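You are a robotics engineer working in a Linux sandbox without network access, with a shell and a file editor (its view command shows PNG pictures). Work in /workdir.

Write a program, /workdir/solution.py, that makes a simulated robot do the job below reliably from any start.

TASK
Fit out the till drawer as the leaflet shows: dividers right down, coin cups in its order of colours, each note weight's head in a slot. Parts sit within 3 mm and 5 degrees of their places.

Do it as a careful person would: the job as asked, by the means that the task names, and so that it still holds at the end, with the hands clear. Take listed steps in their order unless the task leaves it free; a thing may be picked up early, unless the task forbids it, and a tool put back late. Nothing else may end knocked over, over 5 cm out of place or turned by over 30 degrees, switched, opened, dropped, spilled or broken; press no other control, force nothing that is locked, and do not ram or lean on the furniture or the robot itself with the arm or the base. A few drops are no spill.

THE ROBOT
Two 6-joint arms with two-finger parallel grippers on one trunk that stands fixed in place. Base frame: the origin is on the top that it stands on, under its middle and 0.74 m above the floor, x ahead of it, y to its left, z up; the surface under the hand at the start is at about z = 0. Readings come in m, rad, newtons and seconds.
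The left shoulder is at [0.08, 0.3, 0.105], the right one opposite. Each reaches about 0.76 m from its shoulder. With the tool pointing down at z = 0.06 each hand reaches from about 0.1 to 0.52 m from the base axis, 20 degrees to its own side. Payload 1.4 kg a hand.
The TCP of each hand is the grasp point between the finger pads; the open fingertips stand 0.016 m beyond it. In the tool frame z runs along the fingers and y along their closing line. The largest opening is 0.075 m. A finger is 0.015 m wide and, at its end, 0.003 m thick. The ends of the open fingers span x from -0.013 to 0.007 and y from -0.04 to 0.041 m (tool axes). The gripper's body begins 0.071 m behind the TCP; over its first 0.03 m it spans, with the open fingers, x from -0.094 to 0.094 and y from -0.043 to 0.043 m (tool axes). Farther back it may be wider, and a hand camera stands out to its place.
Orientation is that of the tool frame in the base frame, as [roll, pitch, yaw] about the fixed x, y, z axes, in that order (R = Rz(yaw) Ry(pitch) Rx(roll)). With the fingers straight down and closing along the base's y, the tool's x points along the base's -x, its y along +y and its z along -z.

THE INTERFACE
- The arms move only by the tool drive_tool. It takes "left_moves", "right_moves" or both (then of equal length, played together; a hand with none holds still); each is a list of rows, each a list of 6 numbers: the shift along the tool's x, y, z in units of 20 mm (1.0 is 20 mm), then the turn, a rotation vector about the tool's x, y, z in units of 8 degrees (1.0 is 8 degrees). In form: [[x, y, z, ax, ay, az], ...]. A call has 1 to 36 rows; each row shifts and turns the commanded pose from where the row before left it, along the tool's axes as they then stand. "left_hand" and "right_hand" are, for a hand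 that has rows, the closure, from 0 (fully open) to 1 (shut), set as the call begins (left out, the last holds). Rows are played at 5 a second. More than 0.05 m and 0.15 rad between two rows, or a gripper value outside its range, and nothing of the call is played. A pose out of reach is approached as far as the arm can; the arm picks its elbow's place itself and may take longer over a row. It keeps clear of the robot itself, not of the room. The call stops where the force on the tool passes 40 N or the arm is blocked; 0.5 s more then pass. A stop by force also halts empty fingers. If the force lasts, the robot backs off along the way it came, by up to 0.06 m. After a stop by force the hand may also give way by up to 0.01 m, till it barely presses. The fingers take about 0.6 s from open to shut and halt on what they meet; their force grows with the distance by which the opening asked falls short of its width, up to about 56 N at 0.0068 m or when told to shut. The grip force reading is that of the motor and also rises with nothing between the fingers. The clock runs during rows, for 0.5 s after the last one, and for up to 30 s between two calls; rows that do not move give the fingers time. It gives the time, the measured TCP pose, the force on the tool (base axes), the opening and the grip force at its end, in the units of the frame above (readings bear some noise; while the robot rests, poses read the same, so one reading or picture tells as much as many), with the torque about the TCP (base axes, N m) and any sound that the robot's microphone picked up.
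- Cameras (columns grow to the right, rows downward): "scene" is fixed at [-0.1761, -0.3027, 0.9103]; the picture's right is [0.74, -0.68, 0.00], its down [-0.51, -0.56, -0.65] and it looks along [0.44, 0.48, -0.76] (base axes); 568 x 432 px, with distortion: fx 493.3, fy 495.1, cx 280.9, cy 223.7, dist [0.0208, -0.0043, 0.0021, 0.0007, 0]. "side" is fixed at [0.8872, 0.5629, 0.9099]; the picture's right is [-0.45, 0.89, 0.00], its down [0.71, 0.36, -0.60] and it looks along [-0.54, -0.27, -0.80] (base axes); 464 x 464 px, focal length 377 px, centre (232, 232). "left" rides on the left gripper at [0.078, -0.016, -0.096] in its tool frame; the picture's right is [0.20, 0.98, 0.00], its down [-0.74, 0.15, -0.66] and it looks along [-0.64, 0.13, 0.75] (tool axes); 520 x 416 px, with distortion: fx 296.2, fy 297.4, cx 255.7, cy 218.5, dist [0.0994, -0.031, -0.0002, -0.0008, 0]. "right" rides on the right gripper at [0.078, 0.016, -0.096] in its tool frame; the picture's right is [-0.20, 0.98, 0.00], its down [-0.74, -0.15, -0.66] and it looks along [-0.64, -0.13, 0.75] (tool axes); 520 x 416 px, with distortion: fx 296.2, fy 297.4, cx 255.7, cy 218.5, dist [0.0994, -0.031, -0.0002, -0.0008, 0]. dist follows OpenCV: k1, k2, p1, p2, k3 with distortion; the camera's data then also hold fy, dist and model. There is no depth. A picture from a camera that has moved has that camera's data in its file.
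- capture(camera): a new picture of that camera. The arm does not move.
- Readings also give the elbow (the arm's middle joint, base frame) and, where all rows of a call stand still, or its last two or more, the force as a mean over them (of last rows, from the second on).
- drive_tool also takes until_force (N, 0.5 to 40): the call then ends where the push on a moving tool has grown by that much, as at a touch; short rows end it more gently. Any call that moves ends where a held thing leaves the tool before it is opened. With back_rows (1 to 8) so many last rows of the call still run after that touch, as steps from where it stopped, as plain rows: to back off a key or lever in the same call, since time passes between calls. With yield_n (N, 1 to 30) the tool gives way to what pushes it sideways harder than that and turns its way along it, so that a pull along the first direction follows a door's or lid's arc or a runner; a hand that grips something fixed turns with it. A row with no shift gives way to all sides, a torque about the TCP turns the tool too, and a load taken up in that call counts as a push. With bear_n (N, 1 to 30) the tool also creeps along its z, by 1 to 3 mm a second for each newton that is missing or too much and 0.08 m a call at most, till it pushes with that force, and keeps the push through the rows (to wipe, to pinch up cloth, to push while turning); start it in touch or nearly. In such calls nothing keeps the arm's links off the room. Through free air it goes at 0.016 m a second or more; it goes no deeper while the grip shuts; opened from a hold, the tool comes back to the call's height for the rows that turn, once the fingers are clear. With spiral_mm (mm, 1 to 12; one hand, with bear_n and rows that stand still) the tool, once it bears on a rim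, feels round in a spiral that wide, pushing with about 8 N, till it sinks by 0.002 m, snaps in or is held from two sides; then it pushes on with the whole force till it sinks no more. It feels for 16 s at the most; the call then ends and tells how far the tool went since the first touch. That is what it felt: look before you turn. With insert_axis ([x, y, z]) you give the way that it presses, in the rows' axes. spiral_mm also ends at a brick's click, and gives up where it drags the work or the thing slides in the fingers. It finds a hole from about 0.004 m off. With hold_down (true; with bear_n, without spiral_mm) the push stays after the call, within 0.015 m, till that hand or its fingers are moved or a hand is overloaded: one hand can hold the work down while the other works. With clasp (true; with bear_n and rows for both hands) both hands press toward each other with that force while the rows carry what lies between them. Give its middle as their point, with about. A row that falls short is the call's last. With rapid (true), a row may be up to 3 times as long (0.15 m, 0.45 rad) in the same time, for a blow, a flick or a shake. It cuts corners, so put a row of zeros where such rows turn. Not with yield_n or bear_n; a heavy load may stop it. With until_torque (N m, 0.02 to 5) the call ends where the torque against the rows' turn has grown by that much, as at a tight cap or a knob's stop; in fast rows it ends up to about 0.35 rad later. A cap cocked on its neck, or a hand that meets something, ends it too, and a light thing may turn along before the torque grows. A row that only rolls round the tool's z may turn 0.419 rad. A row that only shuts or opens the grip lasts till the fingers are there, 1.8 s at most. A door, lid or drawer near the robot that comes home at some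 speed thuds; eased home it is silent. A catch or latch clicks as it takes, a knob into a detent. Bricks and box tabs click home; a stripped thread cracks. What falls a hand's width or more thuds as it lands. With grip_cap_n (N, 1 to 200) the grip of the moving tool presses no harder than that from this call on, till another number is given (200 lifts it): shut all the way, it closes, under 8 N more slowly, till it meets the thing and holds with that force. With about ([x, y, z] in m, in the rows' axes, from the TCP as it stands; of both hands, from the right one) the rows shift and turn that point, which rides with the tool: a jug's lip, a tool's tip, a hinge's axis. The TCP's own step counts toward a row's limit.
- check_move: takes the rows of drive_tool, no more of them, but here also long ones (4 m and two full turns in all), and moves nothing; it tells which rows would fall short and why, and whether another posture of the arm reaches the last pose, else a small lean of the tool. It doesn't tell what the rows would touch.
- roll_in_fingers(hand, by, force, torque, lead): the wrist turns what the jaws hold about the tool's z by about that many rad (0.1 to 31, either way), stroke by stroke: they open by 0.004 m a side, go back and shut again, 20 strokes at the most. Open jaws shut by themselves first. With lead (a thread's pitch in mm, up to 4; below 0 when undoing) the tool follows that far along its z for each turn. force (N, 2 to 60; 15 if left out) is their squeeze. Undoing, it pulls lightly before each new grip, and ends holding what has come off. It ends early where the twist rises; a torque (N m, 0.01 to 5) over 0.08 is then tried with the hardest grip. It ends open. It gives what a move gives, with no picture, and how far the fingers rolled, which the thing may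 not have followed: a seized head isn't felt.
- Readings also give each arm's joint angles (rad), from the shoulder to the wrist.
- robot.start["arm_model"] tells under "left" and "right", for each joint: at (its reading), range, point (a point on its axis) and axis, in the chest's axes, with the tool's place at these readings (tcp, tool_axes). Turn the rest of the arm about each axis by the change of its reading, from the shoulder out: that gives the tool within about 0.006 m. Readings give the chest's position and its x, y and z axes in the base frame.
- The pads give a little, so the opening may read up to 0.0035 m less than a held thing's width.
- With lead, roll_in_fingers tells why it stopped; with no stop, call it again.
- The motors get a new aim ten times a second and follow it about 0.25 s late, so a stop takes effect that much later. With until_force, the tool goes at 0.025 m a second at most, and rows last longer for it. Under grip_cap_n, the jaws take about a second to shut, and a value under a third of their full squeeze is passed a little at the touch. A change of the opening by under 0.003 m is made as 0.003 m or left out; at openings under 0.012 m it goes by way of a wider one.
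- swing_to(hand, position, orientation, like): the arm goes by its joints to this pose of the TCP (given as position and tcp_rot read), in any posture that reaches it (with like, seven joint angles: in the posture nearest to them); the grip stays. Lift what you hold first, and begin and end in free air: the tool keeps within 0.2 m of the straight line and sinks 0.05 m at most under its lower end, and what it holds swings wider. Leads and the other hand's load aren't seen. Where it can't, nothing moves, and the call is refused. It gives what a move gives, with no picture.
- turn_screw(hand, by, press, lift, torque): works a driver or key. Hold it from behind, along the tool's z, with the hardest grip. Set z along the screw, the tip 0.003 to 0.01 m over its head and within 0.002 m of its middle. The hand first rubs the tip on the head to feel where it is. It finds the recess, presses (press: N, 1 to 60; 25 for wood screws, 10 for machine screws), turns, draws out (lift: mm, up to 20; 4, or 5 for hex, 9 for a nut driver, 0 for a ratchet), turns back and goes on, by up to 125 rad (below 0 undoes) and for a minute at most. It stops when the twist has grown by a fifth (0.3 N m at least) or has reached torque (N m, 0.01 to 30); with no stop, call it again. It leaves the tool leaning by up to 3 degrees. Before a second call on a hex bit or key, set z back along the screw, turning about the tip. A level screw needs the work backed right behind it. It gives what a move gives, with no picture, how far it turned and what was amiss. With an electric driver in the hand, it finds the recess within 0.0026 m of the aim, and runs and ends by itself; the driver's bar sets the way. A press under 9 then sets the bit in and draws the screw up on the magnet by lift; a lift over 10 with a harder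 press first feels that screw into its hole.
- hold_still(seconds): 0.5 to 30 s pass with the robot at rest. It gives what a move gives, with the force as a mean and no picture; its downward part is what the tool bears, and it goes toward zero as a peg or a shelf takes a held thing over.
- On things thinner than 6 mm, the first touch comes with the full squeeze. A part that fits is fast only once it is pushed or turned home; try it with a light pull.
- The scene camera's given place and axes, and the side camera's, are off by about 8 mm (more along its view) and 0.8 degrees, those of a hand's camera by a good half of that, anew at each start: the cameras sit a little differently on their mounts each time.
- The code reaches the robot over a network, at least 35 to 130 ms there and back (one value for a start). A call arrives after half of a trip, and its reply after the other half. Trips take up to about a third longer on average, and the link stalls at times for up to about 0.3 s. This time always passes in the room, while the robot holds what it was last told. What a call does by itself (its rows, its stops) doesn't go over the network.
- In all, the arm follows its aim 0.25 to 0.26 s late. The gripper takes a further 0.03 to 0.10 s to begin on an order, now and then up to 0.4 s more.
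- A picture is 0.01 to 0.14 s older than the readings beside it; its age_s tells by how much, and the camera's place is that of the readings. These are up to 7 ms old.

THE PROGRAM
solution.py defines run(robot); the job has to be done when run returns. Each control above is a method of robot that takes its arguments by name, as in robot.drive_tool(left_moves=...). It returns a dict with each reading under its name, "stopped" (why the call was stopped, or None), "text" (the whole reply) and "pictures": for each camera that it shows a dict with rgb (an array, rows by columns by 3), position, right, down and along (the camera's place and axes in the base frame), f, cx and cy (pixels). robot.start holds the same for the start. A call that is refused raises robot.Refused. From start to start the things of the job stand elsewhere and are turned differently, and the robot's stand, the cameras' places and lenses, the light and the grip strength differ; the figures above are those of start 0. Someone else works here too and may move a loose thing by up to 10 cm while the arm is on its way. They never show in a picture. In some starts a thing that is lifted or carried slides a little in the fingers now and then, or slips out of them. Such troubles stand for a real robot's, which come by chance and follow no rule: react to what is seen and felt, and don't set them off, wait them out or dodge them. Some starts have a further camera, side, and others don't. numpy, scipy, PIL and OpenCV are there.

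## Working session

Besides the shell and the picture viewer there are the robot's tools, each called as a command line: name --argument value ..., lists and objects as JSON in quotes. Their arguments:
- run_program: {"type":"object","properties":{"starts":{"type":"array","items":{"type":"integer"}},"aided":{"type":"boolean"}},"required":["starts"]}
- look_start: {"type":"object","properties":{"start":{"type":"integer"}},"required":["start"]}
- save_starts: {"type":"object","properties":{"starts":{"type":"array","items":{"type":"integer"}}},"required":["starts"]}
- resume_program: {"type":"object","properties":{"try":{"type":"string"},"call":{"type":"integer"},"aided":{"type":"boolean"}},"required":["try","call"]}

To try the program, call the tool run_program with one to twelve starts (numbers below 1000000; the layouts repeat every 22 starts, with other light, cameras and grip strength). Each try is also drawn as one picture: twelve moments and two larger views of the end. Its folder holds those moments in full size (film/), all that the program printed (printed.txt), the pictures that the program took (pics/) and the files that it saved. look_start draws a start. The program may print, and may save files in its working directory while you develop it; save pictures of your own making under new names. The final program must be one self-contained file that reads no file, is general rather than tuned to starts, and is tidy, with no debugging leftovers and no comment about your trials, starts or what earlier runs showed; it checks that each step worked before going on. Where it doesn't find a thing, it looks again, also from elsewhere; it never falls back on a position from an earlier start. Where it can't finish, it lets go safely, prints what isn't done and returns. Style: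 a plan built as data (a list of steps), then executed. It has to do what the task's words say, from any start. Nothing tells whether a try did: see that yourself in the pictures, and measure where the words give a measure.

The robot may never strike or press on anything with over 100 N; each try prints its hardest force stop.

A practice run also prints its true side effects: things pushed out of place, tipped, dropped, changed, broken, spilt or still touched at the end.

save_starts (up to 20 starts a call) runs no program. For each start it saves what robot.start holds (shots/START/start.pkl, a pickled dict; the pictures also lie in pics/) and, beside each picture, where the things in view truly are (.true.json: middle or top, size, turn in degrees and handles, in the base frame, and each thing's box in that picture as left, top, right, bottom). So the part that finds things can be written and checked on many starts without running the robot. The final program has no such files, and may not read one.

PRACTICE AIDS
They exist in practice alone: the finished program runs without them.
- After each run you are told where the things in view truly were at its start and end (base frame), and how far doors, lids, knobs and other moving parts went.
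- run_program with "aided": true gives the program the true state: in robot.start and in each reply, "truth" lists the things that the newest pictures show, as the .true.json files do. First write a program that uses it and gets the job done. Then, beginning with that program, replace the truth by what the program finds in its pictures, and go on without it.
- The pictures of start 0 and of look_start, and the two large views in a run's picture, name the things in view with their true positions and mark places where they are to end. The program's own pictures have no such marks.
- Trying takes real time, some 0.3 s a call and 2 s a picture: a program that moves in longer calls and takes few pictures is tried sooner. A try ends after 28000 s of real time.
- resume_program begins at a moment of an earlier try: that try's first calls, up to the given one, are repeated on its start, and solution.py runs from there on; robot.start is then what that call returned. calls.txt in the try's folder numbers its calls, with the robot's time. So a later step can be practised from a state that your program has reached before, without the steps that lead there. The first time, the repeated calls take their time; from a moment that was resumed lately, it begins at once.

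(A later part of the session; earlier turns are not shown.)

```bash
cd /workdir && cat src/c_kinematics* src/d_estimate* src/e_arm*
```

```text
# ---------------------------------------------------------------- the arms' kinematics

JOINTS = [0, 1, 3, 4, 5, 6]          # the third of the seven readings is no joint
LINK_MASSES = (1.5, 1.0, 0.5, 0.4, 0.9)
Frames = namedtuple("Frames", "tool points axes link")


class Chain:
    """One arm: base yaw, three pitch joints, wrist yaw and roll.  Works on arrays of postures."""

    def __init__(self, start, hand):
        model = start["arm_model"][hand]
        at = np.array(model["at"])[JOINTS]
        points = np.array(model["point"])[JOINTS] + start["chest position"]
        axes = unit(np.array(model["axis"])[JOINTS])
        self.limits = np.array(model["range"])[JOINTS]
        self.sense = np.sign(axes[0, 2])
        self.base = np.array([points[0, 0], points[0, 1], points[1, 2]])
        self.reach_out = np.linalg.norm(points[1] - self.base)
        upper, fore = points[2] - points[1], points[3] - points[2]
        self.upper, self.fore = np.linalg.norm(upper), np.linalg.norm(fore)
        self.bend = at[2] - np.arccos(unit(upper) @ unit(fore))
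        along = unit(np.cross(axes[4], axes[3])) * self.sense
        self.wrist = (points[4] - points[3]) @ along
        tcp = np.array(model["tcp"]) + start["chest position"]
        self.tip = np.array(model["tool_axes"]) @ (tcp - points[3] - self.wrist * along)
        self.tip[1] = 0
        self.upright = np.eye(3)

    def mounted(self, mount):
        """The same arm with its base at this pose."""
        chain = copy.copy(self)
        chain.base, chain.upright = mount[:3, 3], mount[:3, :3]
        return chain

    def frames(self, q):
        """The tool's pose, a point and the axis of each joint, and the axes of the wrist link."""
        q = np.asarray(q, float)
        heading = self.upright @ turns(2, self.sense * q[..., 0])
        out, across, up = heading[..., 0], heading[..., 1], heading[..., 2]

        def leaning(angle):
            return np.sin(angle)[..., None] * out + np.cos(angle)[..., None] * up

        shoulder = self.base + self.reach_out * out
        elbow = shoulder + self.upper * leaning(q[..., 1])
        wrist = elbow + self.fore * leaning(q[..., 1] + q[..., 2] - self.bend)
        link = heading @ turns(1, q[..., 1:4].sum(-1))
        centre = wrist + self.wrist * link[..., 2]
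        hand = link @ turns(0, self.sense * (q[..., 4] - np.pi / 2)) @ turns(2, self.sense * q[..., 5])
        tool = np.zeros(q.shape[:-1] + (4, 4))
        tool[..., :3, :3], tool[..., :3, 3], tool[..., 3, 3] = hand, centre + hand @ self.tip, 1
        points = np.stack([self.base + 0 * out, shoulder, elbow, wrist, centre, centre], -2)
        axes = np.stack([self.sense * up, across, across, across,
                         self.sense * link[..., 0], self.sense * hand[..., 2]], -2)
        return Frames(tool, points, axes, link)

    def tool(self, q):
        return self.frames(q).tool

    def solve(self, tool):
        """The postures for these tool poses; NaN where the arm is too short."""
        centre = (tool[..., :3, 3] - tool[..., :3, :3] @ self.tip - self.base) @ self.upright
        yaw = np.arctan2(centre[..., 1], centre[..., 0])
        local = turns(2, -yaw) @ self.upright.T @ tool[..., :3, :3]
        pitch = np.arctan2(local[..., 0, 2], local[..., 2, 2]) % (2 * np.pi)
        out = np.hypot(centre[..., 0], centre[..., 1]) - self.reach_out - self.wrist * np.sin(pitch)
        up = centre[..., 2] - self.wrist * np.cos(pitch)
        cosine = (out ** 2 + up ** 2 - self.upper ** 2 - self.fore ** 2) / (2 * self.upper * self.fore)
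        knee = np.where(np.abs(cosine) < 1, np.arccos(np.clip(cosine, -1, 1)), np.nan)
        shoulder = np.arctan2(out, up) - np.arctan2(self.fore * np.sin(knee), self.upper + self.fore * cosine)
        elbow = knee + self.bend
        return np.stack([self.sense * yaw, shoulder, elbow, pitch - shoulder - elbow,
                         np.pi / 2 - self.sense * np.arcsin(np.clip(local[..., 1, 2], -1, 1)),
                         self.sense * np.arctan2(local[..., 1, 0], local[..., 1, 1])], -1)

    def jacobian(self, q):
        """The tool's shift and turn, in its own axes, for a small turn of each joint."""
        frames = self.frames(q)
        back = frames.tool[:3, :3].T
        return np.vstack([back @ np.cross(frames.axes, frames.tool[:3, 3] - frames.points).T,
                          back @ frames.axes.T])

    def load(self, q):
        """The torque of the arm's own weight on each joint."""
        frames = self.frames(q)
        joints = frames.points
        palm = frames.tool[..., :3, 3] + frames.tool[..., :3, :3] @ np.array([-0.03, 0, -0.1])
        middles = [(joints[..., i, :] + joints[..., i + 1, :]) / 2 for i in (1, 2, 3)]
        torque = np.zeros(np.shape(q))
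        for last, (mass, middle) in enumerate(zip(LINK_MASSES, middles + [joints[..., 4, :], palm]), 2):
            moments = np.cross(middle[..., None, :] - joints[..., :last, :], [0, 0, -9.81 * mass])
            torque[..., :last] += (moments * frames.axes[..., :last, :]).sum(-1)
        return torque

    def margin(self, q):
        """How far the postures are from the joints' ends, a straight elbow, and the camera meeting the shoulder."""
        frames = self.frames(q)
        camera = frames.tool[..., :3, :] @ np.array([0.082, 0, -0.104, 1])
        rooms = [np.minimum(q - self.limits[:, 0], self.limits[:, 1] - q).min(-1), (q[..., 2] - self.bend - 0.25) / 2,
                 8 * (np.linalg.norm(camera - frames.points[..., 1, :], axis=-1) - 0.073)]
        return np.nan_to_num(np.min(rooms, 0), nan=-1.0)

    def balls(self, q, opening):
        """The middles of the balls that enclose the fingers, the hand and the arm."""
        frames = self.frames(q)
        joints, tool = frames.points, frames.tool
        local = HAND_BALLS[:, :3] * [1, -self.sense, 1] + np.outer(HAND_BALLS[:, 4], [0, -self.sense * opening / 2, 0])
        hand = local @ np.swapaxes(tool[..., :3, :3], -1, -2) + tool[..., None, :3, 3]
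        base, shoulder, elbow, wrist, centre = (joints[..., i, :] for i in range(5))
        forearm = (frames.link @ turns(1, -np.asarray(q)[..., 3]))[..., 2] * self.fore * np.cos(self.bend)
        motor = centre - 0.085 * frames.link[..., 0]
        ends = np.stack([base * [1, 1, 0], shoulder, elbow, wrist - forearm, wrist, centre, motor], -2)
        link, share = ARM_BALLS[:, 0].astype(int), ARM_BALLS[:, 1:2]
        return np.concatenate([hand, ends[..., link, :] * (1 - share) + ends[..., link + 1, :] * share], -2)


def hand_balls():
    """Rows of x, y, z and radius in the left tool's frame, and the side to which the ball opens."""
    finger = [(13, 3, (-3, 3)), (7, 4, (-8, -2, 4)), (0, 5.5, (-13, -5, 3)), (-10, 8, (-20, -9, 1)),
              (-22, 11, (-28, -14, -1)), (-38, 15, (-44, -24, -4)), (-56, 18, (-78, -54, -30, -6)),
              (-72, 21, (-76, -44, -12))]
    rows = [(x, side * 0.85 * radius, z, radius, side) for z, radius, xs in finger for x in xs for side in (-1, 1)]
    rows += [(-44, 0, z, 38, 0) for z in (-95, -130, -165)]
    rows += [(0, 0, -120, 18, 0), (25, -5, -125, 18, 0), (50, -10, -122, 18, 0), (82, -17, -104, 30, 0)]
    return np.array(rows, float) * [MM, MM, MM, MM, 1]


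HAND_BALLS = hand_balls()
ARM_BALLS = np.array([(link, share, radius) for link, radius, shares in (
    (5, 0.038, [0.5, 1]), (4, 0.042, [0.5, 1]), (3, 0.042, np.linspace(0.2, 1, 5)), (2, 0.05, [0.7]),
    (1, 0.045, np.linspace(1, 0, 6)), (0, 0.05, [0.45])) for share in shares])
BALL_RADII = np.r_[HAND_BALLS[:, 3], ARM_BALLS[:, 2]]


# ---------------------------------------------------------------- what is believed, and how firmly

class Estimate:
    """A Kalman filter over the small errors of all that is known only roughly."""

    SIZE = 180

    def __init__(self):
        self.spread = np.zeros((self.SIZE, self.SIZE))
        self.members, self.used = [], 0

    def enrol(self, member, count):
        self.members.append(member)
        self.used += count
        return slice(self.used - count, self.used)

    def fade(self, slots, keep, sigmas):
        """Keeps that share of these errors and adds fresh ones."""
        self.spread[slots] *= np.reshape(keep, (-1, 1))
        self.spread[:, slots] *= keep
        self.spread[slots, slots] += np.diag(np.square(sigmas))

    def save(self):
        return self.spread.copy(), [dict(vars(member)) for member in self.members]

    def restore(self, saved):
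        self.spread = saved[0].copy()
        for member, state in zip(self.members, saved[1]):
            vars(member).update(state)

    def absorb(self, jacobian, information, pull):
        """Takes in a measurement, given as the curvature and the slope of its log-likelihood."""
        cross = self.spread @ jacobian.T
        gain = cross @ np.linalg.inv(np.eye(len(pull)) + information @ jacobian @ cross)
        self.spread -= gain @ information @ cross.T
        self.spread = (self.spread + self.spread.T) / 2
        for member in self.members:
            member.correct((gain @ pull)[member.slots])


def sigmas_of(shift_mm, turn_deg):
    return np.r_[np.ones(3) * shift_mm * MM, np.ones(3) * turn_deg * DEG]


class Frame:
    """A pose that is known roughly, in the base frame or in a parent that carries it."""

    def __init__(self, estimate):
        self.estimate, self.slots = estimate, estimate.enrol(self, 6)
        self.parent = self.local = None

    @property
    def pose(self):
        return self.local if self.parent is None else self.parent.pose @ self.local

    def put(self, local, sigmas, parent=None):
        self.parent, self.local = parent, local
        self.estimate.fade(self.slots, 0, sigmas)

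    def loosen(self, sigmas, about=np.eye(4)):
        """Allows for an unknown move, whose sigmas hold in the axes of a pose given in this frame."""
        root = adjoint(about) * sigmas
        self.estimate.spread[self.slots, self.slots] += root @ root.T

    def attach(self, parent):
        """Stays where it is, but from now on moves with this parent."""
        change = np.eye(Estimate.SIZE)
        change[self.slots] = self.jacobian(parent)
        self.estimate.spread = change @ self.estimate.spread @ change.T
        self.parent, self.local = parent, self.seen_from(parent)

    def shift(self, by):
        """Moves by an exactly known pose, given in its own frame."""
        change = np.eye(Estimate.SIZE)
        change[self.slots, self.slots] = adjoint(inverse(by))
        self.estimate.spread = change @ self.estimate.spread @ change.T
        self.local = self.local @ by

    def expect(self, local, sigmas, about=np.eye(4)):
        """Takes in that the pose in the parent is about this one."""
        root = adjoint(about) * sigmas
        information = np.linalg.inv(root @ root.T)
        self.estimate.absorb(self.jacobian(self.parent), information,
                             information @ to_twist(inverse(self.local) @ local))

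    def seen_from(self, other):
        return self.pose if other is None else inverse(other.pose) @ self.pose

    def jacobian(self, other=None):
        """How the pose, as seen from the other frame, shifts and turns with the filter's errors."""
        if other is not None:
            return self.jacobian() - adjoint(inverse(self.seen_from(other))) @ other.jacobian()
        out = np.zeros((6, Estimate.SIZE))
        out[:, self.slots] = np.eye(6)
        return out if self.parent is None else out + adjoint(inverse(self.local)) @ self.parent.jacobian()

    def spread(self, other=None):
        jacobian = self.jacobian(other)
        return jacobian @ self.estimate.spread @ jacobian.T

    def correct(self, step):
        if self.local is not None:
            self.local = self.local @ from_twist(step)


class Tool:
    """The true pose of a hand.

    The arm's base stands a little off its place, and each joint is off its reading by an offset,
    a sag and some slack.  Only in the start posture are the fingertips about where they are read.
    """

    OFFSETS = np.array([14, 16, 22, 38, 28, 42]) * 1e-3
    SAG = np.array([0, 0.5, 4.5, 6.5, 5, 4]) * 1e-3       # rad for each N m
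    SLACK = np.array([4, 2, 2.5, 3, 3.5, 3.5]) * 1e-3

    def __init__(self, estimate, nominal, read):
        self.mount = Frame(estimate)
        self.mount.put(pose(nominal.base, (0, -0.009, 0)), sigmas_of([15, 10, 8], [0.35, 0.35, 0.01]))
        self.estimate, self.chain, self.slots = estimate, nominal, estimate.enrol(self, 18)
        self.slack = slice(self.slots.stop - 6, self.slots.stop)
        self.errors = np.array([np.zeros(6), self.SAG, np.zeros(6)])
        estimate.fade(self.slots, 0, np.r_[self.OFFSETS, 0, 0.0015, 0.003, 0.004, 0.004, 0.004, self.SLACK])
        self.read, self.load, self.posture, self.pose = read, None, None, None
        self.moved_to(read)
        information = np.eye(3) / (3 * MM) ** 2
        estimate.absorb(self.jacobian()[:3], information, information @ (inverse(self.pose) @ nominal.tool(read))[:3, 3])

    def error_at(self, q):
        return self.errors[0] + self.errors[1] * self.chain.load(q) + self.errors[2]

    def moved_to(self, read):
        way = np.abs(read - self.read)
        keep = np.exp(-np.linalg.norm(way) / 0.5) * (1 - 0.15 * np.minimum(way / 0.01, 1))
        self.estimate.fade(self.slack, keep, self.SLACK * np.sqrt(1.002 - keep ** 2))
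        self.errors = self.errors * [np.ones(6), np.ones(6), keep]
        self.read, self.load = read, self.chain.load(read)
        self.correct(np.zeros(18))

    def strain(self, share=1.5):
        """Touching something bends the arm in ways that its motors do not read."""
        self.estimate.fade(self.slack, 1, share * self.SLACK)

    def jacobian(self):
        out = adjoint(inverse(self.pose) @ self.mount.pose) @ self.mount.jacobian()
        out[:, self.slots] = self.chain.jacobian(self.posture) @ np.hstack([np.eye(6), np.diag(self.load), np.eye(6)])
        return out

    def correct(self, step):
        self.errors = self.errors + step.reshape(3, 6)
        self.chain = self.chain.mounted(self.mount.pose)
        self.posture = self.read + self.errors[0] + self.errors[1] * self.load + self.errors[2]
        self.pose = self.chain.tool(self.posture)


# ---------------------------------------------------------------- driving an arm

FULL_OPENING = 0.075
FRICTION = np.array([7, 7, 7, 11, 11, 10]) * 1e-3        # about how far each joint trails its command
FRICTION_BY_LOAD = np.array([0, 1.6, 1.6, 5, 5, 0]) * 1e-3      # and how much farther for each N m
RUN_UP = 0.022                                           # a turn that takes up any joint's play
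SLOW, EASY, BRISK = 2 * MM, 4 * MM, 8 * MM               # how far the tool goes in a row


def camera_pose(picture):
    return pose_of(np.array([picture["right"], picture["down"], picture["along"]]).T, picture["position"])


class Arm:
    """Takes true postures, allows for the arm's errors and friction, and sends them as rows."""

    def __init__(self, robot, estimate, hand):
        self.robot, self.hand = robot, hand
        self.nominal = Chain(robot.start, hand)
        self.tool = Tool(estimate, self.nominal, self.posture_in(robot.start))
        self.camera = Frame(estimate)
        self.camera.put(inverse(self.nominal.tool(self.tool.read)) @ camera_pose(robot.start["pictures"][hand]),
                        sigmas_of([4, 4, 5], 0.4), self.tool)
        self.command, self.lead, self.droop = None, np.zeros(6), np.zeros(6)
        self.opening = robot.start[hand + "_opening"]
        self.held = None

    @property
    def chain(self):
        return self.tool.chain

    def posture_in(self, reply):
        """The joint readings, worked out from the pose readings, which are finer."""
        rotation = Rotation.from_euler("xyz", reply[self.hand + "_tcp_rot"]).as_matrix()
        read = self.nominal.solve(pose_of(rotation, reply[self.hand + "_position"]))
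        return np.array(reply[self.hand + "_joint angles"])[JOINTS] if np.isnan(read).any() else read

    def take_readings(self, reply):
        self.tool.moved_to(self.posture_in(reply))
        self.opening = reply[self.hand + "_opening"]
        part = self.held
        if part is not None and self.opening < part.grip.width / 2 - MM:
            part.attach(None)
            self.held = self.command = part.grip = None
            part.doubted = True
            raise Trouble(f"the {part.name} slipped out of the {self.hand} hand")

    def margin(self, q):
        return self.nominal.margin(q - self.tool.error_at(np.nan_to_num(q)))

    def take_command(self):
        """Commands the pose where the hand stands, since the sum of many rows strays from the robot's own."""
        here = self.nominal.tool(self.tool.read)
        with contextlib.suppress(self.robot.Refused):
            reply = self.robot.swing_to(
                hand=self.hand, position=here[:3, 3].tolist(), like=np.insert(self.tool.read, 2, 0).tolist(),
                orientation=Rotation.from_matrix(here[:3, :3]).as_euler("xyz").tolist())
            self.command = None
            self.take_readings(reply)
        if self.command is None:
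            self.command, self.lead = here, np.zeros(6)

    def send(self, commands, opening=None, **options):
        """Plays one row for each commanded posture.  Tells whether all of them were played."""
        if self.command is None:
            self.take_command()
        if opening is not None:
            options[self.hand + "_hand"] = float(np.clip(1 - opening / FULL_OPENING, 0, 1))
        rows = []
        for target in self.nominal.tool(commands):
            twist = to_twist(inverse(self.command) @ target)
            count = int(max(np.linalg.norm(twist[:3]) / 0.048, np.linalg.norm(twist[3:]) / 0.14)) + 1
            for share in np.arange(count, 0, -1):
                step = to_twist(inverse(self.command) @ target) / share
                rows.append((step / sigmas_of(20, 8)).tolist())
                self.command = self.command @ from_twist(step)
        for first in range(0, len(rows), 36):
            try:
                reply = self.robot.drive_tool(**{self.hand + "_moves": rows[first:first + 36]}, **options)
            except self.robot.Refused as refusal:
                self.command = None
                raise Trouble(f"the {self.hand} arm refused a move") from refusal
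            self.take_readings(reply)
            if reply["stopped"] or "out of reach" in reply["text"]:
                self.command = None
                return False
        return True

    def follow(self, path, opening=None, **options):
        """Goes through these true postures, one a row, commanding ahead of each joint's friction."""
        reads = np.array(path) - self.tool.error_at(np.array(path))
        trails, commands = FRICTION + FRICTION_BY_LOAD * np.abs(self.chain.load(reads)), []
        for read, trail, step in zip(reads, trails, np.diff(reads, axis=0, prepend=[self.tool.read])):
            self.lead = np.clip(self.lead + step / 0.0015, -1, 1)
            commands.append(read + self.lead * trail + self.droop)
        commands = np.clip(commands, self.chain.limits[:, 0] + 0.005, self.chain.limits[:, 1] - 0.005)
        return self.send(np.vstack([commands, commands[-1]]), opening, **options)

    def paced(self, corners, pace):
        """Postures along the straight joint moves between the corners, easing in and out."""
        dense = np.vstack([np.linspace(a, b, 20) for a, b in zip(corners, corners[1:])])
        steps = np.maximum(np.linalg.norm(np.diff(self.chain.tool(dense)[:, :3, 3], axis=0), axis=1),
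                           0.25 * np.linalg.norm(np.diff(dense, axis=0), axis=1))
        along = np.r_[0, np.cumsum(steps + 1e-9)]
        count = int(along[-1] / pace) + 3
        speeds = np.minimum(np.minimum(np.arange(1, count + 1), np.arange(count, 0, -1)), 3)
        return np.column_stack([np.interp(np.cumsum(speeds) / speeds.sum() * along[-1], along, q) for q in dense.T])

    def glide(self, poses, pace, opening=None, **options):
        """Moves the tool on straight lines through these poses, easing off at each of them."""
        path, start, posture = [], self.tool.pose, self.tool.posture
        for end in poses:
            twist = to_twist(inverse(start) @ end)
            count = int((np.linalg.norm(twist[:3]) + 0.1 * np.linalg.norm(twist[3:])) / 0.015) + 1
            line = self.chain.solve(np.array([start @ from_twist(twist * (i + 1) / count) for i in range(count)]))
            if np.isnan(line).any():
                raise Trouble(f"the {self.hand} hand cannot reach")
            path += list(self.paced([posture, *line], pace))
            start, posture = end, line[-1]
        return self.follow(path, opening, **options)

    def settle(self, target):
        """Comes down to a pose with a run-up of every joint, and learns from the miss how they droop."""
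        above, goal = self.chain.solve(np.array([lifted(target, 18 * MM), target]))
        if np.isnan(above + goal).any():
            raise Trouble(f"the {self.hand} hand cannot reach")
        start = goal - np.where(goal - above > -0.003, 1, -1) * np.maximum(np.abs(goal - above), RUN_UP)
        if self.follow(np.vstack([self.paced([self.tool.posture, start], BRISK), self.paced([start, goal], EASY)])):
            self.droop = np.clip(self.droop + 0.7 * np.clip(goal - self.tool.posture, -0.012, 0.012), -0.02, 0.02)

    def rise(self, height):
        """Goes straight up by this much, or as far as the arm can."""
        steps = np.array([lifted(self.tool.pose, share * height) for share in np.linspace(0.1, 1, 10)])
        steps = steps[np.cumprod(self.margin(self.chain.solve(steps)) > -0.02).astype(bool)]
        return len(steps) > 0 and self.glide(steps[-1:], BRISK)

    def relax(self):
        """Commands the pose where the hand stands, so that it does not spring aside on letting go."""
        self.lead = np.zeros(6)
        self.send([self.tool.read + self.droop] * 2)

    def set_fingers(self, opening, **options):
        """Opens or shuts the fingers while the arm stands still."""
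        if self.command is None:
            self.take_command()
        return self.send([self.nominal.solve(self.command)] * 5, opening, **options)
```

```bash
cd /workdir && cat src/f_room* src/g_vision*
```

```text
# ---------------------------------------------------------------- keeping clear, and finding ways

STAND = Shape([(-400, 45, -50, 50, 0, 1000)])                 # the pole between the arms
UNSEEN = Shape([(-100, 900, -900, 900, 0, 75), (490, 900, -900, 900, 0, 290)])
ROOMY = 14 * MM                                               # the gap that a travelling arm keeps
JOINT_EFFORT = np.array([1, 1, 1, 0.7, 0.7, 0.4])
BEARINGS = (0.7, 0.27, -0.16, -0.59, -1.02, -1.45, -1.88)     # turns of an arm's base, from inward to outward


def raised(bearing):
    """A posture high over the table with the camera looking down."""
    return np.array([bearing, -0.35, 1.62, 1.45, 1.25, 1.72])


PARKED = raised(-1.02)


class Part(Frame):
    """A thing on the table.  It has no pose until it has been found."""

    def __init__(self, estimate, name, shape, paint, rest=np.eye(4)):
        super().__init__(estimate)
        self.name, self.shape, self.paint, self.rest = name, shape, paint, rest
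        self.grip, self.inspected, self.doubted, self.failures = None, False, False, 0

    @property
    def known(self):
        return self.local is not None and (not isinstance(self.parent, Part) or self.parent.known)

    def forget(self):
        self.parent = self.local = None

    def jog(self, share):
        """Allows for a move: over the table, or between the finger pads, where a round thing may also spin."""
        if self.grip is None:
            self.loosen(share * sigmas_of([3, 3, 0], [0, 0, 0.1 / self.shape.radius]), inverse(self.rest))
        else:
            spin = 4 if len(self.shape.posts) else 0.15
            self.loosen(share * sigmas_of([4, 0.1, 4], [0.15, 4, spin]), self.grip.spot)

    @property
    def middle(self):
        return carry(self.pose, self.shape.middle)

    def balls(self, at):
        """Middles and radii of balls that enclose it at this pose."""
        size = np.diff(self.shape.bounds)[:, 0]
        counts = np.ceil(size / 0.024).astype(int)
        grid = [low + (np.arange(n) + 0.5) * side / n for (low, _), side, n in zip(self.shape.bounds, size, counts)]
        middles = np.array(list(itertools.product(*grid)))
        return carry(at, middles), np.full(len(middles), 0.55 * (size / counts).max())


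def ball_gaps(middles, radii, others, other_radii):
    """From each ball to the nearest of the other balls."""
    squares = (middles ** 2).sum(-1)[..., None] + (others ** 2).sum(-1) - 2 * middles @ others.T
    return (np.sqrt(np.maximum(squares, 0)) - other_radii).min(-1) - radii


def behind_balls(eye, points, middles, radii):
    """Whether one of the balls stands between the eye and each point.  Also takes arrays of eyes."""
    rays, middles = points - eye[..., None, :], middles - eye[..., None, :]
    reach = np.linalg.norm(rays, axis=-1, keepdims=True)
    along = (rays / reach) @ np.swapaxes(middles, -1, -2)
    inside = radii ** 2 - (middles ** 2).sum(-1)[..., None, :] + along ** 2
    return ((inside > 0) & (along > 0) & (along < reach)).any(-1)


def farthest(start, end, is_free):
    """How far the straight joint move gets: the end itself, or a posture short of the first one that is not free."""
    path = np.linspace(start, end, int(np.abs(end - start).max() / 0.035) + 3)
    for first in range(1, len(path), 16):
        blocked = np.flatnonzero(~is_free(path[first:first + 16]))
        if len(blocked):
            return path[max(first + blocked[0] - 3, 0)]
    return end


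def shortened(corners, is_free):
    """Cuts the corners of a way, from one end and then from the other."""
    for _ in range(2):
        stops = [q for a, b in zip(corners, corners[1:]) for q in (a, (2 * a + b) / 3, (a + 2 * b) / 3)] + corners[-1:]
        kept = [0]
        while kept[-1] < len(stops) - 1:
            kept.append(next((i for i in range(len(stops) - 1, kept[-1] + 1, -1)
                              if farthest(stops[kept[-1]], stops[i], is_free) is stops[i]), kept[-1] + 1))
        corners = [stops[i] for i in kept[::-1]]
    return corners


class Room:
    """The arms and the things around them, as they are believed to stand."""

    def __init__(self, robot):
        self.estimate = Estimate()
        self.arms = {hand: Arm(robot, self.estimate, hand) for hand in HANDS}
        self.random = np.random.default_rng(0)
        self.parts = []
        self.drawer = self.add("drawer", DRAWER, "green wood")
        self.rack = self.add("rack", RACK, "birch")
        self.leaflet = self.add("leaflet", LEAFLET, "white wood", LEAFLET_LEAN)
        self.dividers = [self.add("long divider", LONG, "walnut")] + [
            self.add("short divider", SHORT, "walnut") for _ in CROSSINGS]
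        self.cups = {colour: self.add(colour + " cup", CUP, colour) for colour in CUP_COLOURS}
        self.weights = [self.add("note weight", WEIGHT, "brass") for _ in BAYS]
        for divider, x in zip(self.dividers, RACK_SLOTS):
            divider.put(flat_pose(x * MM, 0, np.pi / 2, 6 * MM), sigmas_of([3, 0.6, 0.3], [1.5, 0.2, 0.4]), self.rack)
        self.surveyed = False

    def add(self, *description):
        self.parts.append(Part(self.estimate, *description))
        return self.parts[-1]

    def family(self, part):
        return [part] + [other for other in self.parts if other.parent is part]

    def other(self, arm):
        return self.arms[HANDS[1 - HANDS.index(arm.hand)]]

    def obstacles(self, but=()):
        held = [arm.held for arm in self.arms.values()]
        found = [(part.shape, part.pose) for part in self.parts if part.known and part not in [*but, *held]]
        return found + [(STAND, np.eye(4))] + ([] if self.surveyed else [(UNSEEN, np.eye(4))])

    def has_space_for(self, part):
        """Whether no other thing stands where this one is thought to be."""
        return all(shape.distance(carry(inverse(at), part.middle)) > (0.01 if shape is part.shape else 0)
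                   for shape, at in self.obstacles(self.family(part)) if shape is not UNSEEN)

    def body(self, arm, q=None, opening=None, load=True):
        """The balls of the arm, and of what it holds, in these postures."""
        q = arm.tool.posture if q is None else q
        middles = arm.chain.balls(q, arm.opening if opening is None else opening)
        if arm.held is None or not load:
            return middles, BALL_RADII
        local, radii = arm.held.balls(arm.held.local)
        tool = arm.chain.tool(q)
        held = local @ np.swapaxes(tool[..., :3, :3], -1, -2) + tool[..., None, :3, 3]
        return np.concatenate([held, middles], -2), np.r_[radii, BALL_RADII]

    def clearance(self, arm, q, opening=None, obstacles=None, load=True, alone=False):
        """The least gap between the arm and anything else, for each of these postures."""
        middles, radii = self.body(arm, q, opening, load)
        front = len(radii) - len(ARM_BALLS)
        folded = np.linalg.norm(middles[..., :front, None, :] - middles[..., None, -7:, :], axis=-1)
        folded = (folded - radii[:front, None] - radii[-7:]).min((-1, -2)) + 5 * MM
        middles, radii = middles[..., :-2, :], radii[:-2]
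        gaps = middles[..., 2] - radii
        radii = np.broadcast_to(radii, gaps.shape)
        for shape, at in self.obstacles() if obstacles is None else obstacles:
            local = carry(inverse(at), middles)
            beyond = np.maximum(local - shape.bounds[:, 1], shape.bounds[:, 0] - local)
            near = np.maximum(np.maximum(beyond[..., 0], beyond[..., 1]), beyond[..., 2]) < radii + 0.04
            gaps[near] = np.minimum(gaps[near], shape.distance(local[near]) - radii[near])
        if not alone:
            gaps = np.minimum(gaps, ball_gaps(middles, radii, *self.body(self.other(arm))) - 0.015)
        return np.minimum(gaps.min(-1), np.minimum(folded, 0.04))

    def route(self, arm, goal, roomy):
        """The corners of a free way to the goal, or None.  Two trees of free moves grow till they meet."""
        start, random = arm.tool.posture, self.random
        ends = [(q, self.clearance(arm, q) - 2 * MM) for q in (start, goal)]
        tightest = min(arm.margin(start), arm.margin(goal), 0) - 0.02

        def is_free(path):
            needed = np.min([gap + 0.03 * np.linalg.norm(path - q, axis=1) for q, gap in ends], 0)
            return (self.clearance(arm, path) >= np.minimum(needed, roomy)) & (arm.margin(path) > tightest)

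        count = 1500
        aims = start + random.choice([0, 0, 0.3, 0.5, 0.7, 1, 1], (count, 1)) * (goal - start)
        aims += random.uniform(0.2, 1, (count, 1)) * np.linspace(0.7, 2, count)[:, None] * (
            np.array([0, -0.4, -0.25, 0.15, 0, 0]) + random.normal(0, 1, (count, 6)) * [0.4, 0.3, 0.3, 0.3, 0.3, 0.6])
        aims = aims[arm.margin(aims) > 0.03]
        trees = [[start]], [[goal]]
        for turn, aim in enumerate([goal, *aims[self.clearance(arm, aims) > roomy][:400]]):
            for tree in trees[::(-1) ** turn]:
                way = min(tree, key=lambda way: (((way[-1] - aim) * JOINT_EFFORT) ** 2).sum())
                reached = farthest(way[-1], aim, is_free)
                tree.append(way + [reached])
                met, aim = reached is aim, reached
            if met:
                return shortened(trees[0][-1] + trees[1][-1][-2::-1], is_free)
        return None

    def travel(self, arm, goal, opening=None, ask_way=True):
        """Takes the arm to this posture.  The other arm, if it is empty and in the way, gives way."""
        for roomy in (ROOMY, ROOMY, 0.6 * ROOMY, 0.3 * ROOMY):
            corners = self.route(arm, goal, roomy)
            if corners is not None:
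                arm.take_command()
                arm.droop = arm.droop / 2
                if arm.follow(arm.paced(corners, 0.022 if arm.held else 0.03), opening):
                    return
                raise Trouble(f"the {arm.hand} arm was stopped on its way")
            if ask_way and self.other(arm).held is None:
                with contextlib.suppress(Trouble):
                    self.park(self.other(arm), ask_way=False)
        raise Trouble(f"no free way for the {arm.hand} arm")

    def park(self, arm, ask_way=True):
        if np.abs(arm.tool.posture - PARKED).max() > 0.2:
            self.travel(arm, PARKED, None if arm.held else 0, ask_way)

    def vantages(self, arm, points, distances, subject=None, avoid=None):
        """Free postures from which the arm's camera sees these points, the best first."""
        count, uniform = 12000, self.random.uniform
        aims = Rotation.from_euler("ZYZ", np.c_[uniform(0, 2 * np.pi, count), np.arccos(uniform(-1, -0.45, count)),
                                                uniform(0, 2 * np.pi, count)])
        away = uniform(*distances, count)
        cameras = np.tile(np.eye(4), (count, 1, 1))
        cameras[:, :3, 3] = points.mean(0) - away[:, None] * aims.as_matrix()[:, :, 2]
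        cameras[:, :3, :3] = (aims * Rotation.from_rotvec(uniform([-0.5, -0.4, 0], [-0.1, 0.4, 0], (count, 3)))).as_matrix()
        postures = arm.chain.solve(cameras @ inverse(arm.camera.local))
        usable = np.flatnonzero((arm.margin(postures) > 0.05) & (np.abs(postures[:, 0] + 0.4) < 1.7))[:500]
        usable = usable[self.clearance(arm, postures[usable]) > 1.5 * ROOMY]
        if len(usable) == 0:
            return []
        postures, cameras, away = postures[usable], cameras[usable], away[usable]
        own, radii = self.body(arm, postures)
        eyes = cameras[:, :3, 3]
        local = (points - eyes[:, None]) @ cameras[:, :3, :3]
        seen = (np.abs(local[..., 0]) < 0.76 * local[..., 2]) & (np.abs(local[..., 1]) < 0.64 * local[..., 2])
        before_lens = np.linalg.norm(own[0] - eyes[0], axis=1) > 0.06
        for balls in ((own[:, before_lens], radii[before_lens]), self.body(self.other(arm), load=False)):
            seen &= ~behind_balls(eyes, points, *balls)
        effort = np.linalg.norm((postures - arm.tool.posture) * JOINT_EFFORT, axis=1)
        worth = seen.mean(1) * (distances[0] / away) ** 0.5 * (eyes[:, 2] / away) ** 0.3 - 0.02 * effort
        if avoid:
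            worth[ball_gaps(own, radii, *avoid).min(-1) < 0.04] = -1
        best = [i for i in np.argsort(-worth)[:40] if worth[i] > 0]
        for shape, at in self.obstacles([subject]):
            for i in best if shape is not UNSEEN else []:
                worth[i] *= 1 - 0.9 * shape.hides(carry(inverse(at), eyes[i]), carry(inverse(at), points)).mean()
        return [postures[i] for i in sorted(best, key=lambda i: -worth[i])]


# ---------------------------------------------------------------- fitting edge models to a picture

EDGE_NOISE = 0.8                     # in pixels; generous, since neighbouring samples err alike
Outline = namedtuple("Outline", "points pixels normals inward share")
Fit = namedtuple("Fit", "pose information score length share weakest", defaults=(np.zeros((6, 6)), 0, 0, 0, 0))


def sample(image, pixels):
    pixels = np.asarray(pixels, np.float32)
    if pixels.size == 0:
        return np.zeros(pixels.shape[:-1] + image.shape[2:], np.float32)
    table = pixels.reshape(len(pixels), -1, 2)
    values = cv2.remap(image, table, None, cv2.INTER_LINEAR, borderMode=cv2.BORDER_CONSTANT)
    return values.reshape(pixels.shape[:-1] + image.shape[2:])


class View:
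    """A picture, with its lens and with what is worked out from its colours."""

    def __init__(self, picture, camera):
        self.camera = camera
        self.image = cv2.GaussianBlur(picture["rgb"].astype(np.float32) / 255, (0, 0), 0.6)
        self.size = np.array(self.image.shape[1::-1])
        self.focal = np.array([picture["f"], picture.get("fy", picture["f"])])
        self.centre = np.array([picture["cx"], picture["cy"]]) - 0.5
        self.lens = np.array(picture.get("dist", np.zeros(5)), float)
        soft = cv2.GaussianBlur(self.image, (0, 0), 0.7)
        level = 8 * (0.15 + soft.mean(2, keepdims=True))
        across, down = cv2.Sobel(soft, -1, 1, 0) / level, cv2.Sobel(soft, -1, 0, 1) / level
        grain = np.dstack([(across ** 2 - down ** 2).sum(2), (2 * across * down).sum(2)])
        self.grain = grain / (np.linalg.norm(grain, axis=2, keepdims=True) + 0.04 ** 2)
        logs = np.log(self.image + 0.03)
        self.tints = np.dstack([logs[..., 0] - logs[..., 1], logs[..., 2] - logs[..., 1], logs.mean(2)])
        self.cache = {}

    def project(self, points):
        """Pixels of points that are given in the camera's frame."""
        flat = np.clip(points[..., :2] / np.maximum(points[..., 2:], 1e-3), -2, 2)
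        x, y = flat[..., 0], flat[..., 1]
        k1, k2, p1, p2, k3 = self.lens
        r2 = np.minimum(x * x + y * y, 2.0)
        gain = 1 + r2 * (k1 + r2 * (k2 + r2 * k3))
        return self.centre + self.focal * np.stack([x * gain + 2 * p1 * x * y + p2 * (r2 + 2 * x * x),
                                                    y * gain + 2 * p2 * x * y + p1 * (r2 + 2 * y * y)], -1)

    def inside(self, pixels):
        return ((pixels > 3) & (pixels < self.size - 4)).all(-1)

    def slopes(self, at, points):
        """The pixels of a body's points, and how they move with a small shift and turn of the body."""
        seen = carry(at, points)
        pixels = self.project(seen)
        shift = (self.project(seen[:, None] + 1e-5 * at[:3, :3].T) - pixels[:, None]).swapaxes(1, 2) / 1e-5
        return pixels, np.concatenate([shift, np.cross(points[:, None], shift)], 2)

    def paint(self, names):
        """How well each pixel matches one of these paints, from 0 to 1.  The tints must be balanced."""
        if names not in self.cache:
            matches = []
            for paint in (PAINTS[name] for name in names.split()):
                hue, level, line = self.tints[..., :2], self.tints[..., 2], np.array(paint.line, np.float32)
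                width = paint.width + 0.006 / (self.image.mean(2) + 0.03)
                outside = np.maximum(np.maximum(paint.levels[0] - level, level - paint.levels[1]), 0) / 0.25
                for start, way in zip(line, np.diff(line, axis=0)):
                    off = hue - start - np.clip((hue - start) @ way / (way @ way), 0, 1)[..., None] * way
                    matches.append(1 / (1 + ((off[..., 0] ** 2 + off[..., 1] ** 2) / width ** 2 + outside ** 2) ** 2))
            if "brass" in names or "white" in names:
                matches.append(np.clip((self.image[..., :2].min(2) - 0.9) * 20, 0, 1))
            self.cache[names] = np.max(matches, 0).astype(np.float32)
        return self.cache[names]

    def field(self, paint, blur):
        """The direction of the edges beside this paint, and the paint itself, blurred."""
        if (paint, blur) not in self.cache:
            near = 0.3 + 0.7 * cv2.dilate(self.paint(paint), np.ones((5, 5)))
            self.cache[paint, blur] = cv2.GaussianBlur(
                np.dstack([self.grain * near[..., None] * (0.6 + 0.55 * blur), self.paint(paint)]), (0, 0), blur)
        return self.cache[paint, blur]


def outline(view, shape, at, hidden):
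    """The edge samples that the picture should show, some three pixels apart."""
    eye = inverse(at)[:3, 3]
    edges = shape.edges(eye)
    seen = carry(at, edges.points)
    pixels = view.project(seen)
    ways = view.project(seen + (edges.ways * edges.length[:, None]) @ at[:3, :3].T) - pixels
    chosen = np.flatnonzero((np.arange(len(seen)) * 0.618) % 1 < np.linalg.norm(ways, axis=1) / 3)
    chosen = chosen[~shape.hides(eye, edges.points[chosen])]
    possible = max(len(chosen), 1)
    chosen = chosen[view.inside(pixels[chosen]) & (seen[chosen, 2] > 0.03)]
    chosen = chosen[~hidden(seen[chosen])]
    normals = unit(ways[chosen]) @ [[0, 1], [-1, 0]]
    over = view.project(seen[chosen, None] + MM * edges.faces[chosen] @ at[:3, :3].T) - pixels[chosen, None]
    inward = np.sign((over * normals[:, None]).sum(2)).sum(1) / 2
    return Outline(edges.points[chosen], pixels[chosen], normals, inward, len(chosen) / possible)


def edge_candidates(view, paint, lines, reach):
    """Along each sample's normal: the offsets of the steps in colour, and how much each looks the part."""
    steps = np.arange(-reach - 2, reach + 2.1, 0.5)
    across = lines.pixels[:, None] + steps[:, None] * lines.normals[:, None]
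    along = lines.normals[:, None] @ [[0, 1.2], [-1.2, 0]]
    colours = sum(sample(view.image, across + k * along) for k in (-1, 0, 1)) / 3
    level = 0.15 + (colours[:, 4:] + colours[:, :-4]).mean(2) / 2
    change = np.linalg.norm(colours[:, 4:] - colours[:, :-4], axis=2)
    before, here, after = change[:, 1:-3], change[:, 2:-2], change[:, 3:-1]
    peak = (here > before) & (here >= after)
    offsets = steps[4:-4] + 0.25 * peak * (before - after) / np.minimum(before - 2 * here + after, -1e-9)
    strength = peak * np.clip((here / level[:, 2:-2] - 0.03) / 0.15, 0, 1)
    painted = sample(view.paint(paint), across)
    behind, ahead, inward = painted[:, :-8], painted[:, 8:], lines.inward[:, None]
    own, other = np.where(inward > 0, ahead, behind), np.where(inward > 0, behind, ahead)
    fitting = np.where(inward == 0, np.maximum(own, other) * (0.6 + 0.4 * np.minimum(own, other)), own * (1 - 0.3 * other))
    return offsets, strength * (0.15 + 0.85 * fitting)


def rough_fits(view, paint, guess, lines, root, random):
    """Anneals a swarm of poses, drawn around the guess, on blurred edges.  Gives its best ones."""
    some = random.permutation(len(lines.points))[:160]
    pixels, slopes = view.slopes(guess, lines.points[some])
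    slopes = slopes @ root
    x, y = lines.normals[some].T
    wanted = np.stack([x * x - y * y, 2 * x * y, np.full(len(x), 0.3)], 1) / len(x)
    metric = np.einsum("nij,nik->jk", slopes, slopes) / len(x)
    swarm, step = random.normal(0, 1.2, (700, 6)), np.sqrt(np.trace(metric))
    while True:
        blur = 2.0 ** np.clip(np.round(np.log2(0.35 * step)), 0, 3)
        places = pixels + (swarm @ slopes.reshape(-1, 6).T).reshape(len(swarm), -1, 2)
        scores = sample(view.field(paint, blur), places).reshape(len(swarm), -1) @ wanted.ravel()
        best = swarm[np.argsort(0.006 * (swarm ** 2).sum(1) - scores)[:50]]
        step *= 0.7
        if step < 0.8:
            break
        jitter = np.linalg.cholesky(np.linalg.inv(np.eye(6) * 3 + 8 * metric / step ** 2))
        swarm = np.vstack([best, np.repeat(best, 10, 0) + random.normal(0, 1, (500, 6)) @ jitter.T])
    distinct = []
    for member in best:
        if all((member - other) @ metric @ (member - other) > 5 for other in distinct):
            distinct.append(member)
    return [guess @ from_twist(root @ member) for member in distinct[:3]]


def refine(view, part, at, guess, prior, hidden):
    """Draws the pose onto the nearest edges, held back by the prior's information about the guess.

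    Blur makes a thing look a little thinner or fatter than it is, which is fitted as a seventh value.
    """
    for turn, reach in enumerate((4, 3, 2, 2)):
        if turn % 2 == 0:
            lines = outline(view, part.shape, at, hidden)
        if len(lines.points) < 8:
            return Fit(at)
        lines = lines._replace(pixels=view.project(carry(at, lines.points)))
        offsets, worth = edge_candidates(view, part.paint, lines, reach)
        chosen = np.arange(len(offsets)), (worth * np.exp(-2 * (offsets / reach) ** 2)).argmax(1)
        offsets, worth = offsets[chosen], worth[chosen]
        rows = np.c_[np.einsum("ni,nij->nj", lines.normals, view.slopes(at, lines.points)[1]), lines.inward]
        held_back, step = np.pad(prior, (0, 1)), np.zeros(7)
        pull_back = held_back @ np.r_[to_twist(inverse(guess) @ at), 0]
        for width in (0.6 * reach, 0.4 * reach, 0.3 * reach):
            weights = worth / (1 + ((offsets - rows @ step) / width) ** 2) ** 2 / EDGE_NOISE ** 2
            information = rows.T @ (rows * weights[:, None]) + np.diag([0] * 6 + [1 / 0.2 ** 2])
            step = np.linalg.solve(information + held_back, rows.T @ (weights * offsets) - pull_back)
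        at = at @ from_twist(step[:6])
    information = information[:6, :6] - np.outer(information[6, :6], information[6, :6]) / information[6, 6]
    matched = worth * np.exp(-0.5 * ((offsets - rows @ step) / 0.8) ** 2)
    facing = (lines.normals @ turns(2, np.arange(12) * np.pi / 12)[:, :2, 0].T) ** 6
    weakest = (matched @ facing / (facing.sum(0) + 2)).min()
    return Fit(at, information, matched.mean(), 3 * len(worth), lines.share, weakest)


def fit(view, part, guess, spread, hidden, random):
    """The part's best pose in the camera's frame, near the guess, whose errors have this spread."""
    lines = outline(view, part.shape, guess, hidden)
    if len(lines.points) < 8:
        return Fit(guess)
    root = np.linalg.cholesky(spread + 1e-12 * np.eye(6))
    prior = np.linalg.inv(root @ root.T)
    doubt = np.sqrt(((view.slopes(guess, lines.points)[1] @ root) ** 2).sum((1, 2)).mean())
    starts = [guess] + (rough_fits(view, part.paint, guess, lines, root, random) if doubt > 1.2 else [])

    def merit(found):
        astray = to_twist(inverse(guess) @ found.pose)
        return found.score * min(1, found.length / (2.4 * len(lines.points))) - 0.004 * astray @ prior @ astray

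    return max((refine(view, part, at, guess, prior, hidden) for at in starts), key=merit)


# ---------------------------------------------------------------- searching a picture for a thing

Template = namedtuple("Template", "points ways marks")


def template(members, random):
    """What is seen from most sides of a group of (shape, pose, paint): edges, and spots of each paint."""
    eyes = np.vstack([[0, 0, 2], turns(2, np.arange(8) * np.pi / 4) @ [1, 0, 1.6]])

    def exposed(points):
        hidden = [np.any([shape.hides(carry(inverse(at), eye), carry(inverse(at), points))
                          for shape, at, _ in members], 0) for eye in eyes]
        return random.permutation(np.flatnonzero(np.sum(hidden, 0) <= 3))

    edges = [(shape.edges(carry(inverse(at), eyes[0])), at) for shape, at, _ in members]
    points = np.vstack([carry(at, some.points) for some, at in edges])
    ways = np.vstack([some.ways @ at[:3, :3].T for some, at in edges])
    chosen, marks = exposed(points)[:130], {}
    for shape, at, paint in members:
        for name, boxes in zip(paint.split(), shape.patches):
            sizes = np.diff(boxes)[..., 0]
            areas = (sizes.prod(1, keepdims=True) / sizes).ravel()
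            box, axis = np.divmod(random.choice(len(areas), 300, p=areas / areas.sum()), 3)
            shares = random.uniform(0.1, 0.9, (300, 3))
            shares[np.arange(300), axis] = random.integers(0, 2, 300)
            marks.setdefault(name, []).extend(carry(at, boxes[box, :, 0] + shares * sizes[box]))
    marks = {name: np.array(spots)[exposed(np.array(spots))[:40]] for name, spots in marks.items()}
    return Template(points[chosen], ways[chosen], marks)


def propose(view, pattern, unexplained, random, count=6):
    """The likeliest places (x, y, yaw) of a template on the table."""
    camera = view.camera.pose
    paint = " ".join(pattern.marks)
    spots = np.vstack(list(pattern.marks.values()))
    rows, columns = np.nonzero(cv2.erode(view.paint(paint) * unexplained, np.ones((2, 2))) > 0.5)
    flat = cv2.undistortPoints((np.c_[columns, rows] - view.centre)[:, None] / view.focal, np.eye(3), view.lens) \
        if len(rows) > 30 else np.zeros((0, 1, 2))
    rays = np.c_[flat[:, 0], np.ones(len(flat))] @ camera[:3, :3].T
    ground = camera[:3, 3] + rays * ((spots[:, 2].mean() - camera[2, 3]) / np.minimum(rays[:, 2], -1e-3))[:, None]
    on_table = (ground[:, 0] > -0.1) & (ground[:, 0] < 0.85) & (np.abs(ground[:, 1]) < 0.85)
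    if on_table.sum() < 30:
        return []
    rays, ground = rays[on_table], ground[on_table]
    crowd = np.unique(np.floor(ground[:, :2] / 0.015), axis=0, return_inverse=True)[1].ravel()
    chances = 1 / np.sqrt(np.bincount(crowd)[crowd])
    draws = 5000
    rays = rays[random.choice(len(rays), draws, p=chances / chances.sum())]
    yaws = random.uniform(-np.pi, np.pi, draws)
    spot = (turns(2, yaws) @ spots[random.integers(0, len(spots), draws), :, None])[..., 0]
    places = np.c_[(camera[:3, 3] + rays * ((spot[:, 2] - camera[2, 3]) / rays[:, 2])[:, None] - spot)[:, :2], yaws]
    size = np.linalg.norm(pattern.points[:, :2], axis=1).mean()
    pixel = np.median(np.linalg.norm(ground - camera[:3, 3], axis=1)) / view.focal[0]

    def scores(places, blur):
        turned = (camera[:3, :3].T @ turns(2, places[:, 2])).swapaxes(1, 2).astype(np.float32)
        origins = carry(inverse(camera), np.c_[places[:, :2], np.zeros(len(places))])[:, None].astype(np.float32)
        seen, ways = pattern.points @ turned + origins, pattern.ways @ turned
        ways = unit(ways[..., :2] * seen[..., 2:] - seen[..., :2] * ways[..., 2:])
        grain = sample(view.field(paint, blur), view.project(seen))
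        total = (grain[..., 0] * (ways[..., 1] ** 2 - ways[..., 0] ** 2) - grain[..., 1] * 2 * ways[..., 0] * ways[..., 1]).mean(1)
        return total + 0.4 * np.mean([sample(view.field(name, blur), view.project(points @ turned + origins))[..., 2].mean(1)
                                      for name, points in pattern.marks.items()], 0)

    def distinct(places, values, most):
        kept = []
        for place in places[np.argsort(-values)[:800]]:
            if len(kept) < most and all(np.hypot(*(place - other)[:2]) > 0.3 * size
                                        or abs(wrap(place[2] - other[2])) > 0.5 for other in kept):
                kept.append(place)
        return np.array(kept)

    blur = 2.0 ** np.clip(np.round(np.log2(size / pixel / 12)), 1, 3)
    places, step = distinct(places, scores(places, blur), 4 * count), 0.15 * size
    while step > 0.6 * pixel:
        blur = max(min(blur, 2.0 ** np.round(np.log2(0.6 * step / pixel))), 2.0 if size > 0.08 else 1.0)
        tried = places[:, None] + random.normal(0, step, (len(places), 40, 3)) * [1, 1, 1 / size] * (np.arange(40) > 0)[:, None]
        values = scores(tried.reshape(-1, 3), blur).reshape(len(places), -1)
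        places, step = tried[np.arange(len(places)), values.argmax(1)], 0.65 * step
    values = scores(places, blur)
    return distinct(places[values > 0.25], values[values > 0.25], count)
```

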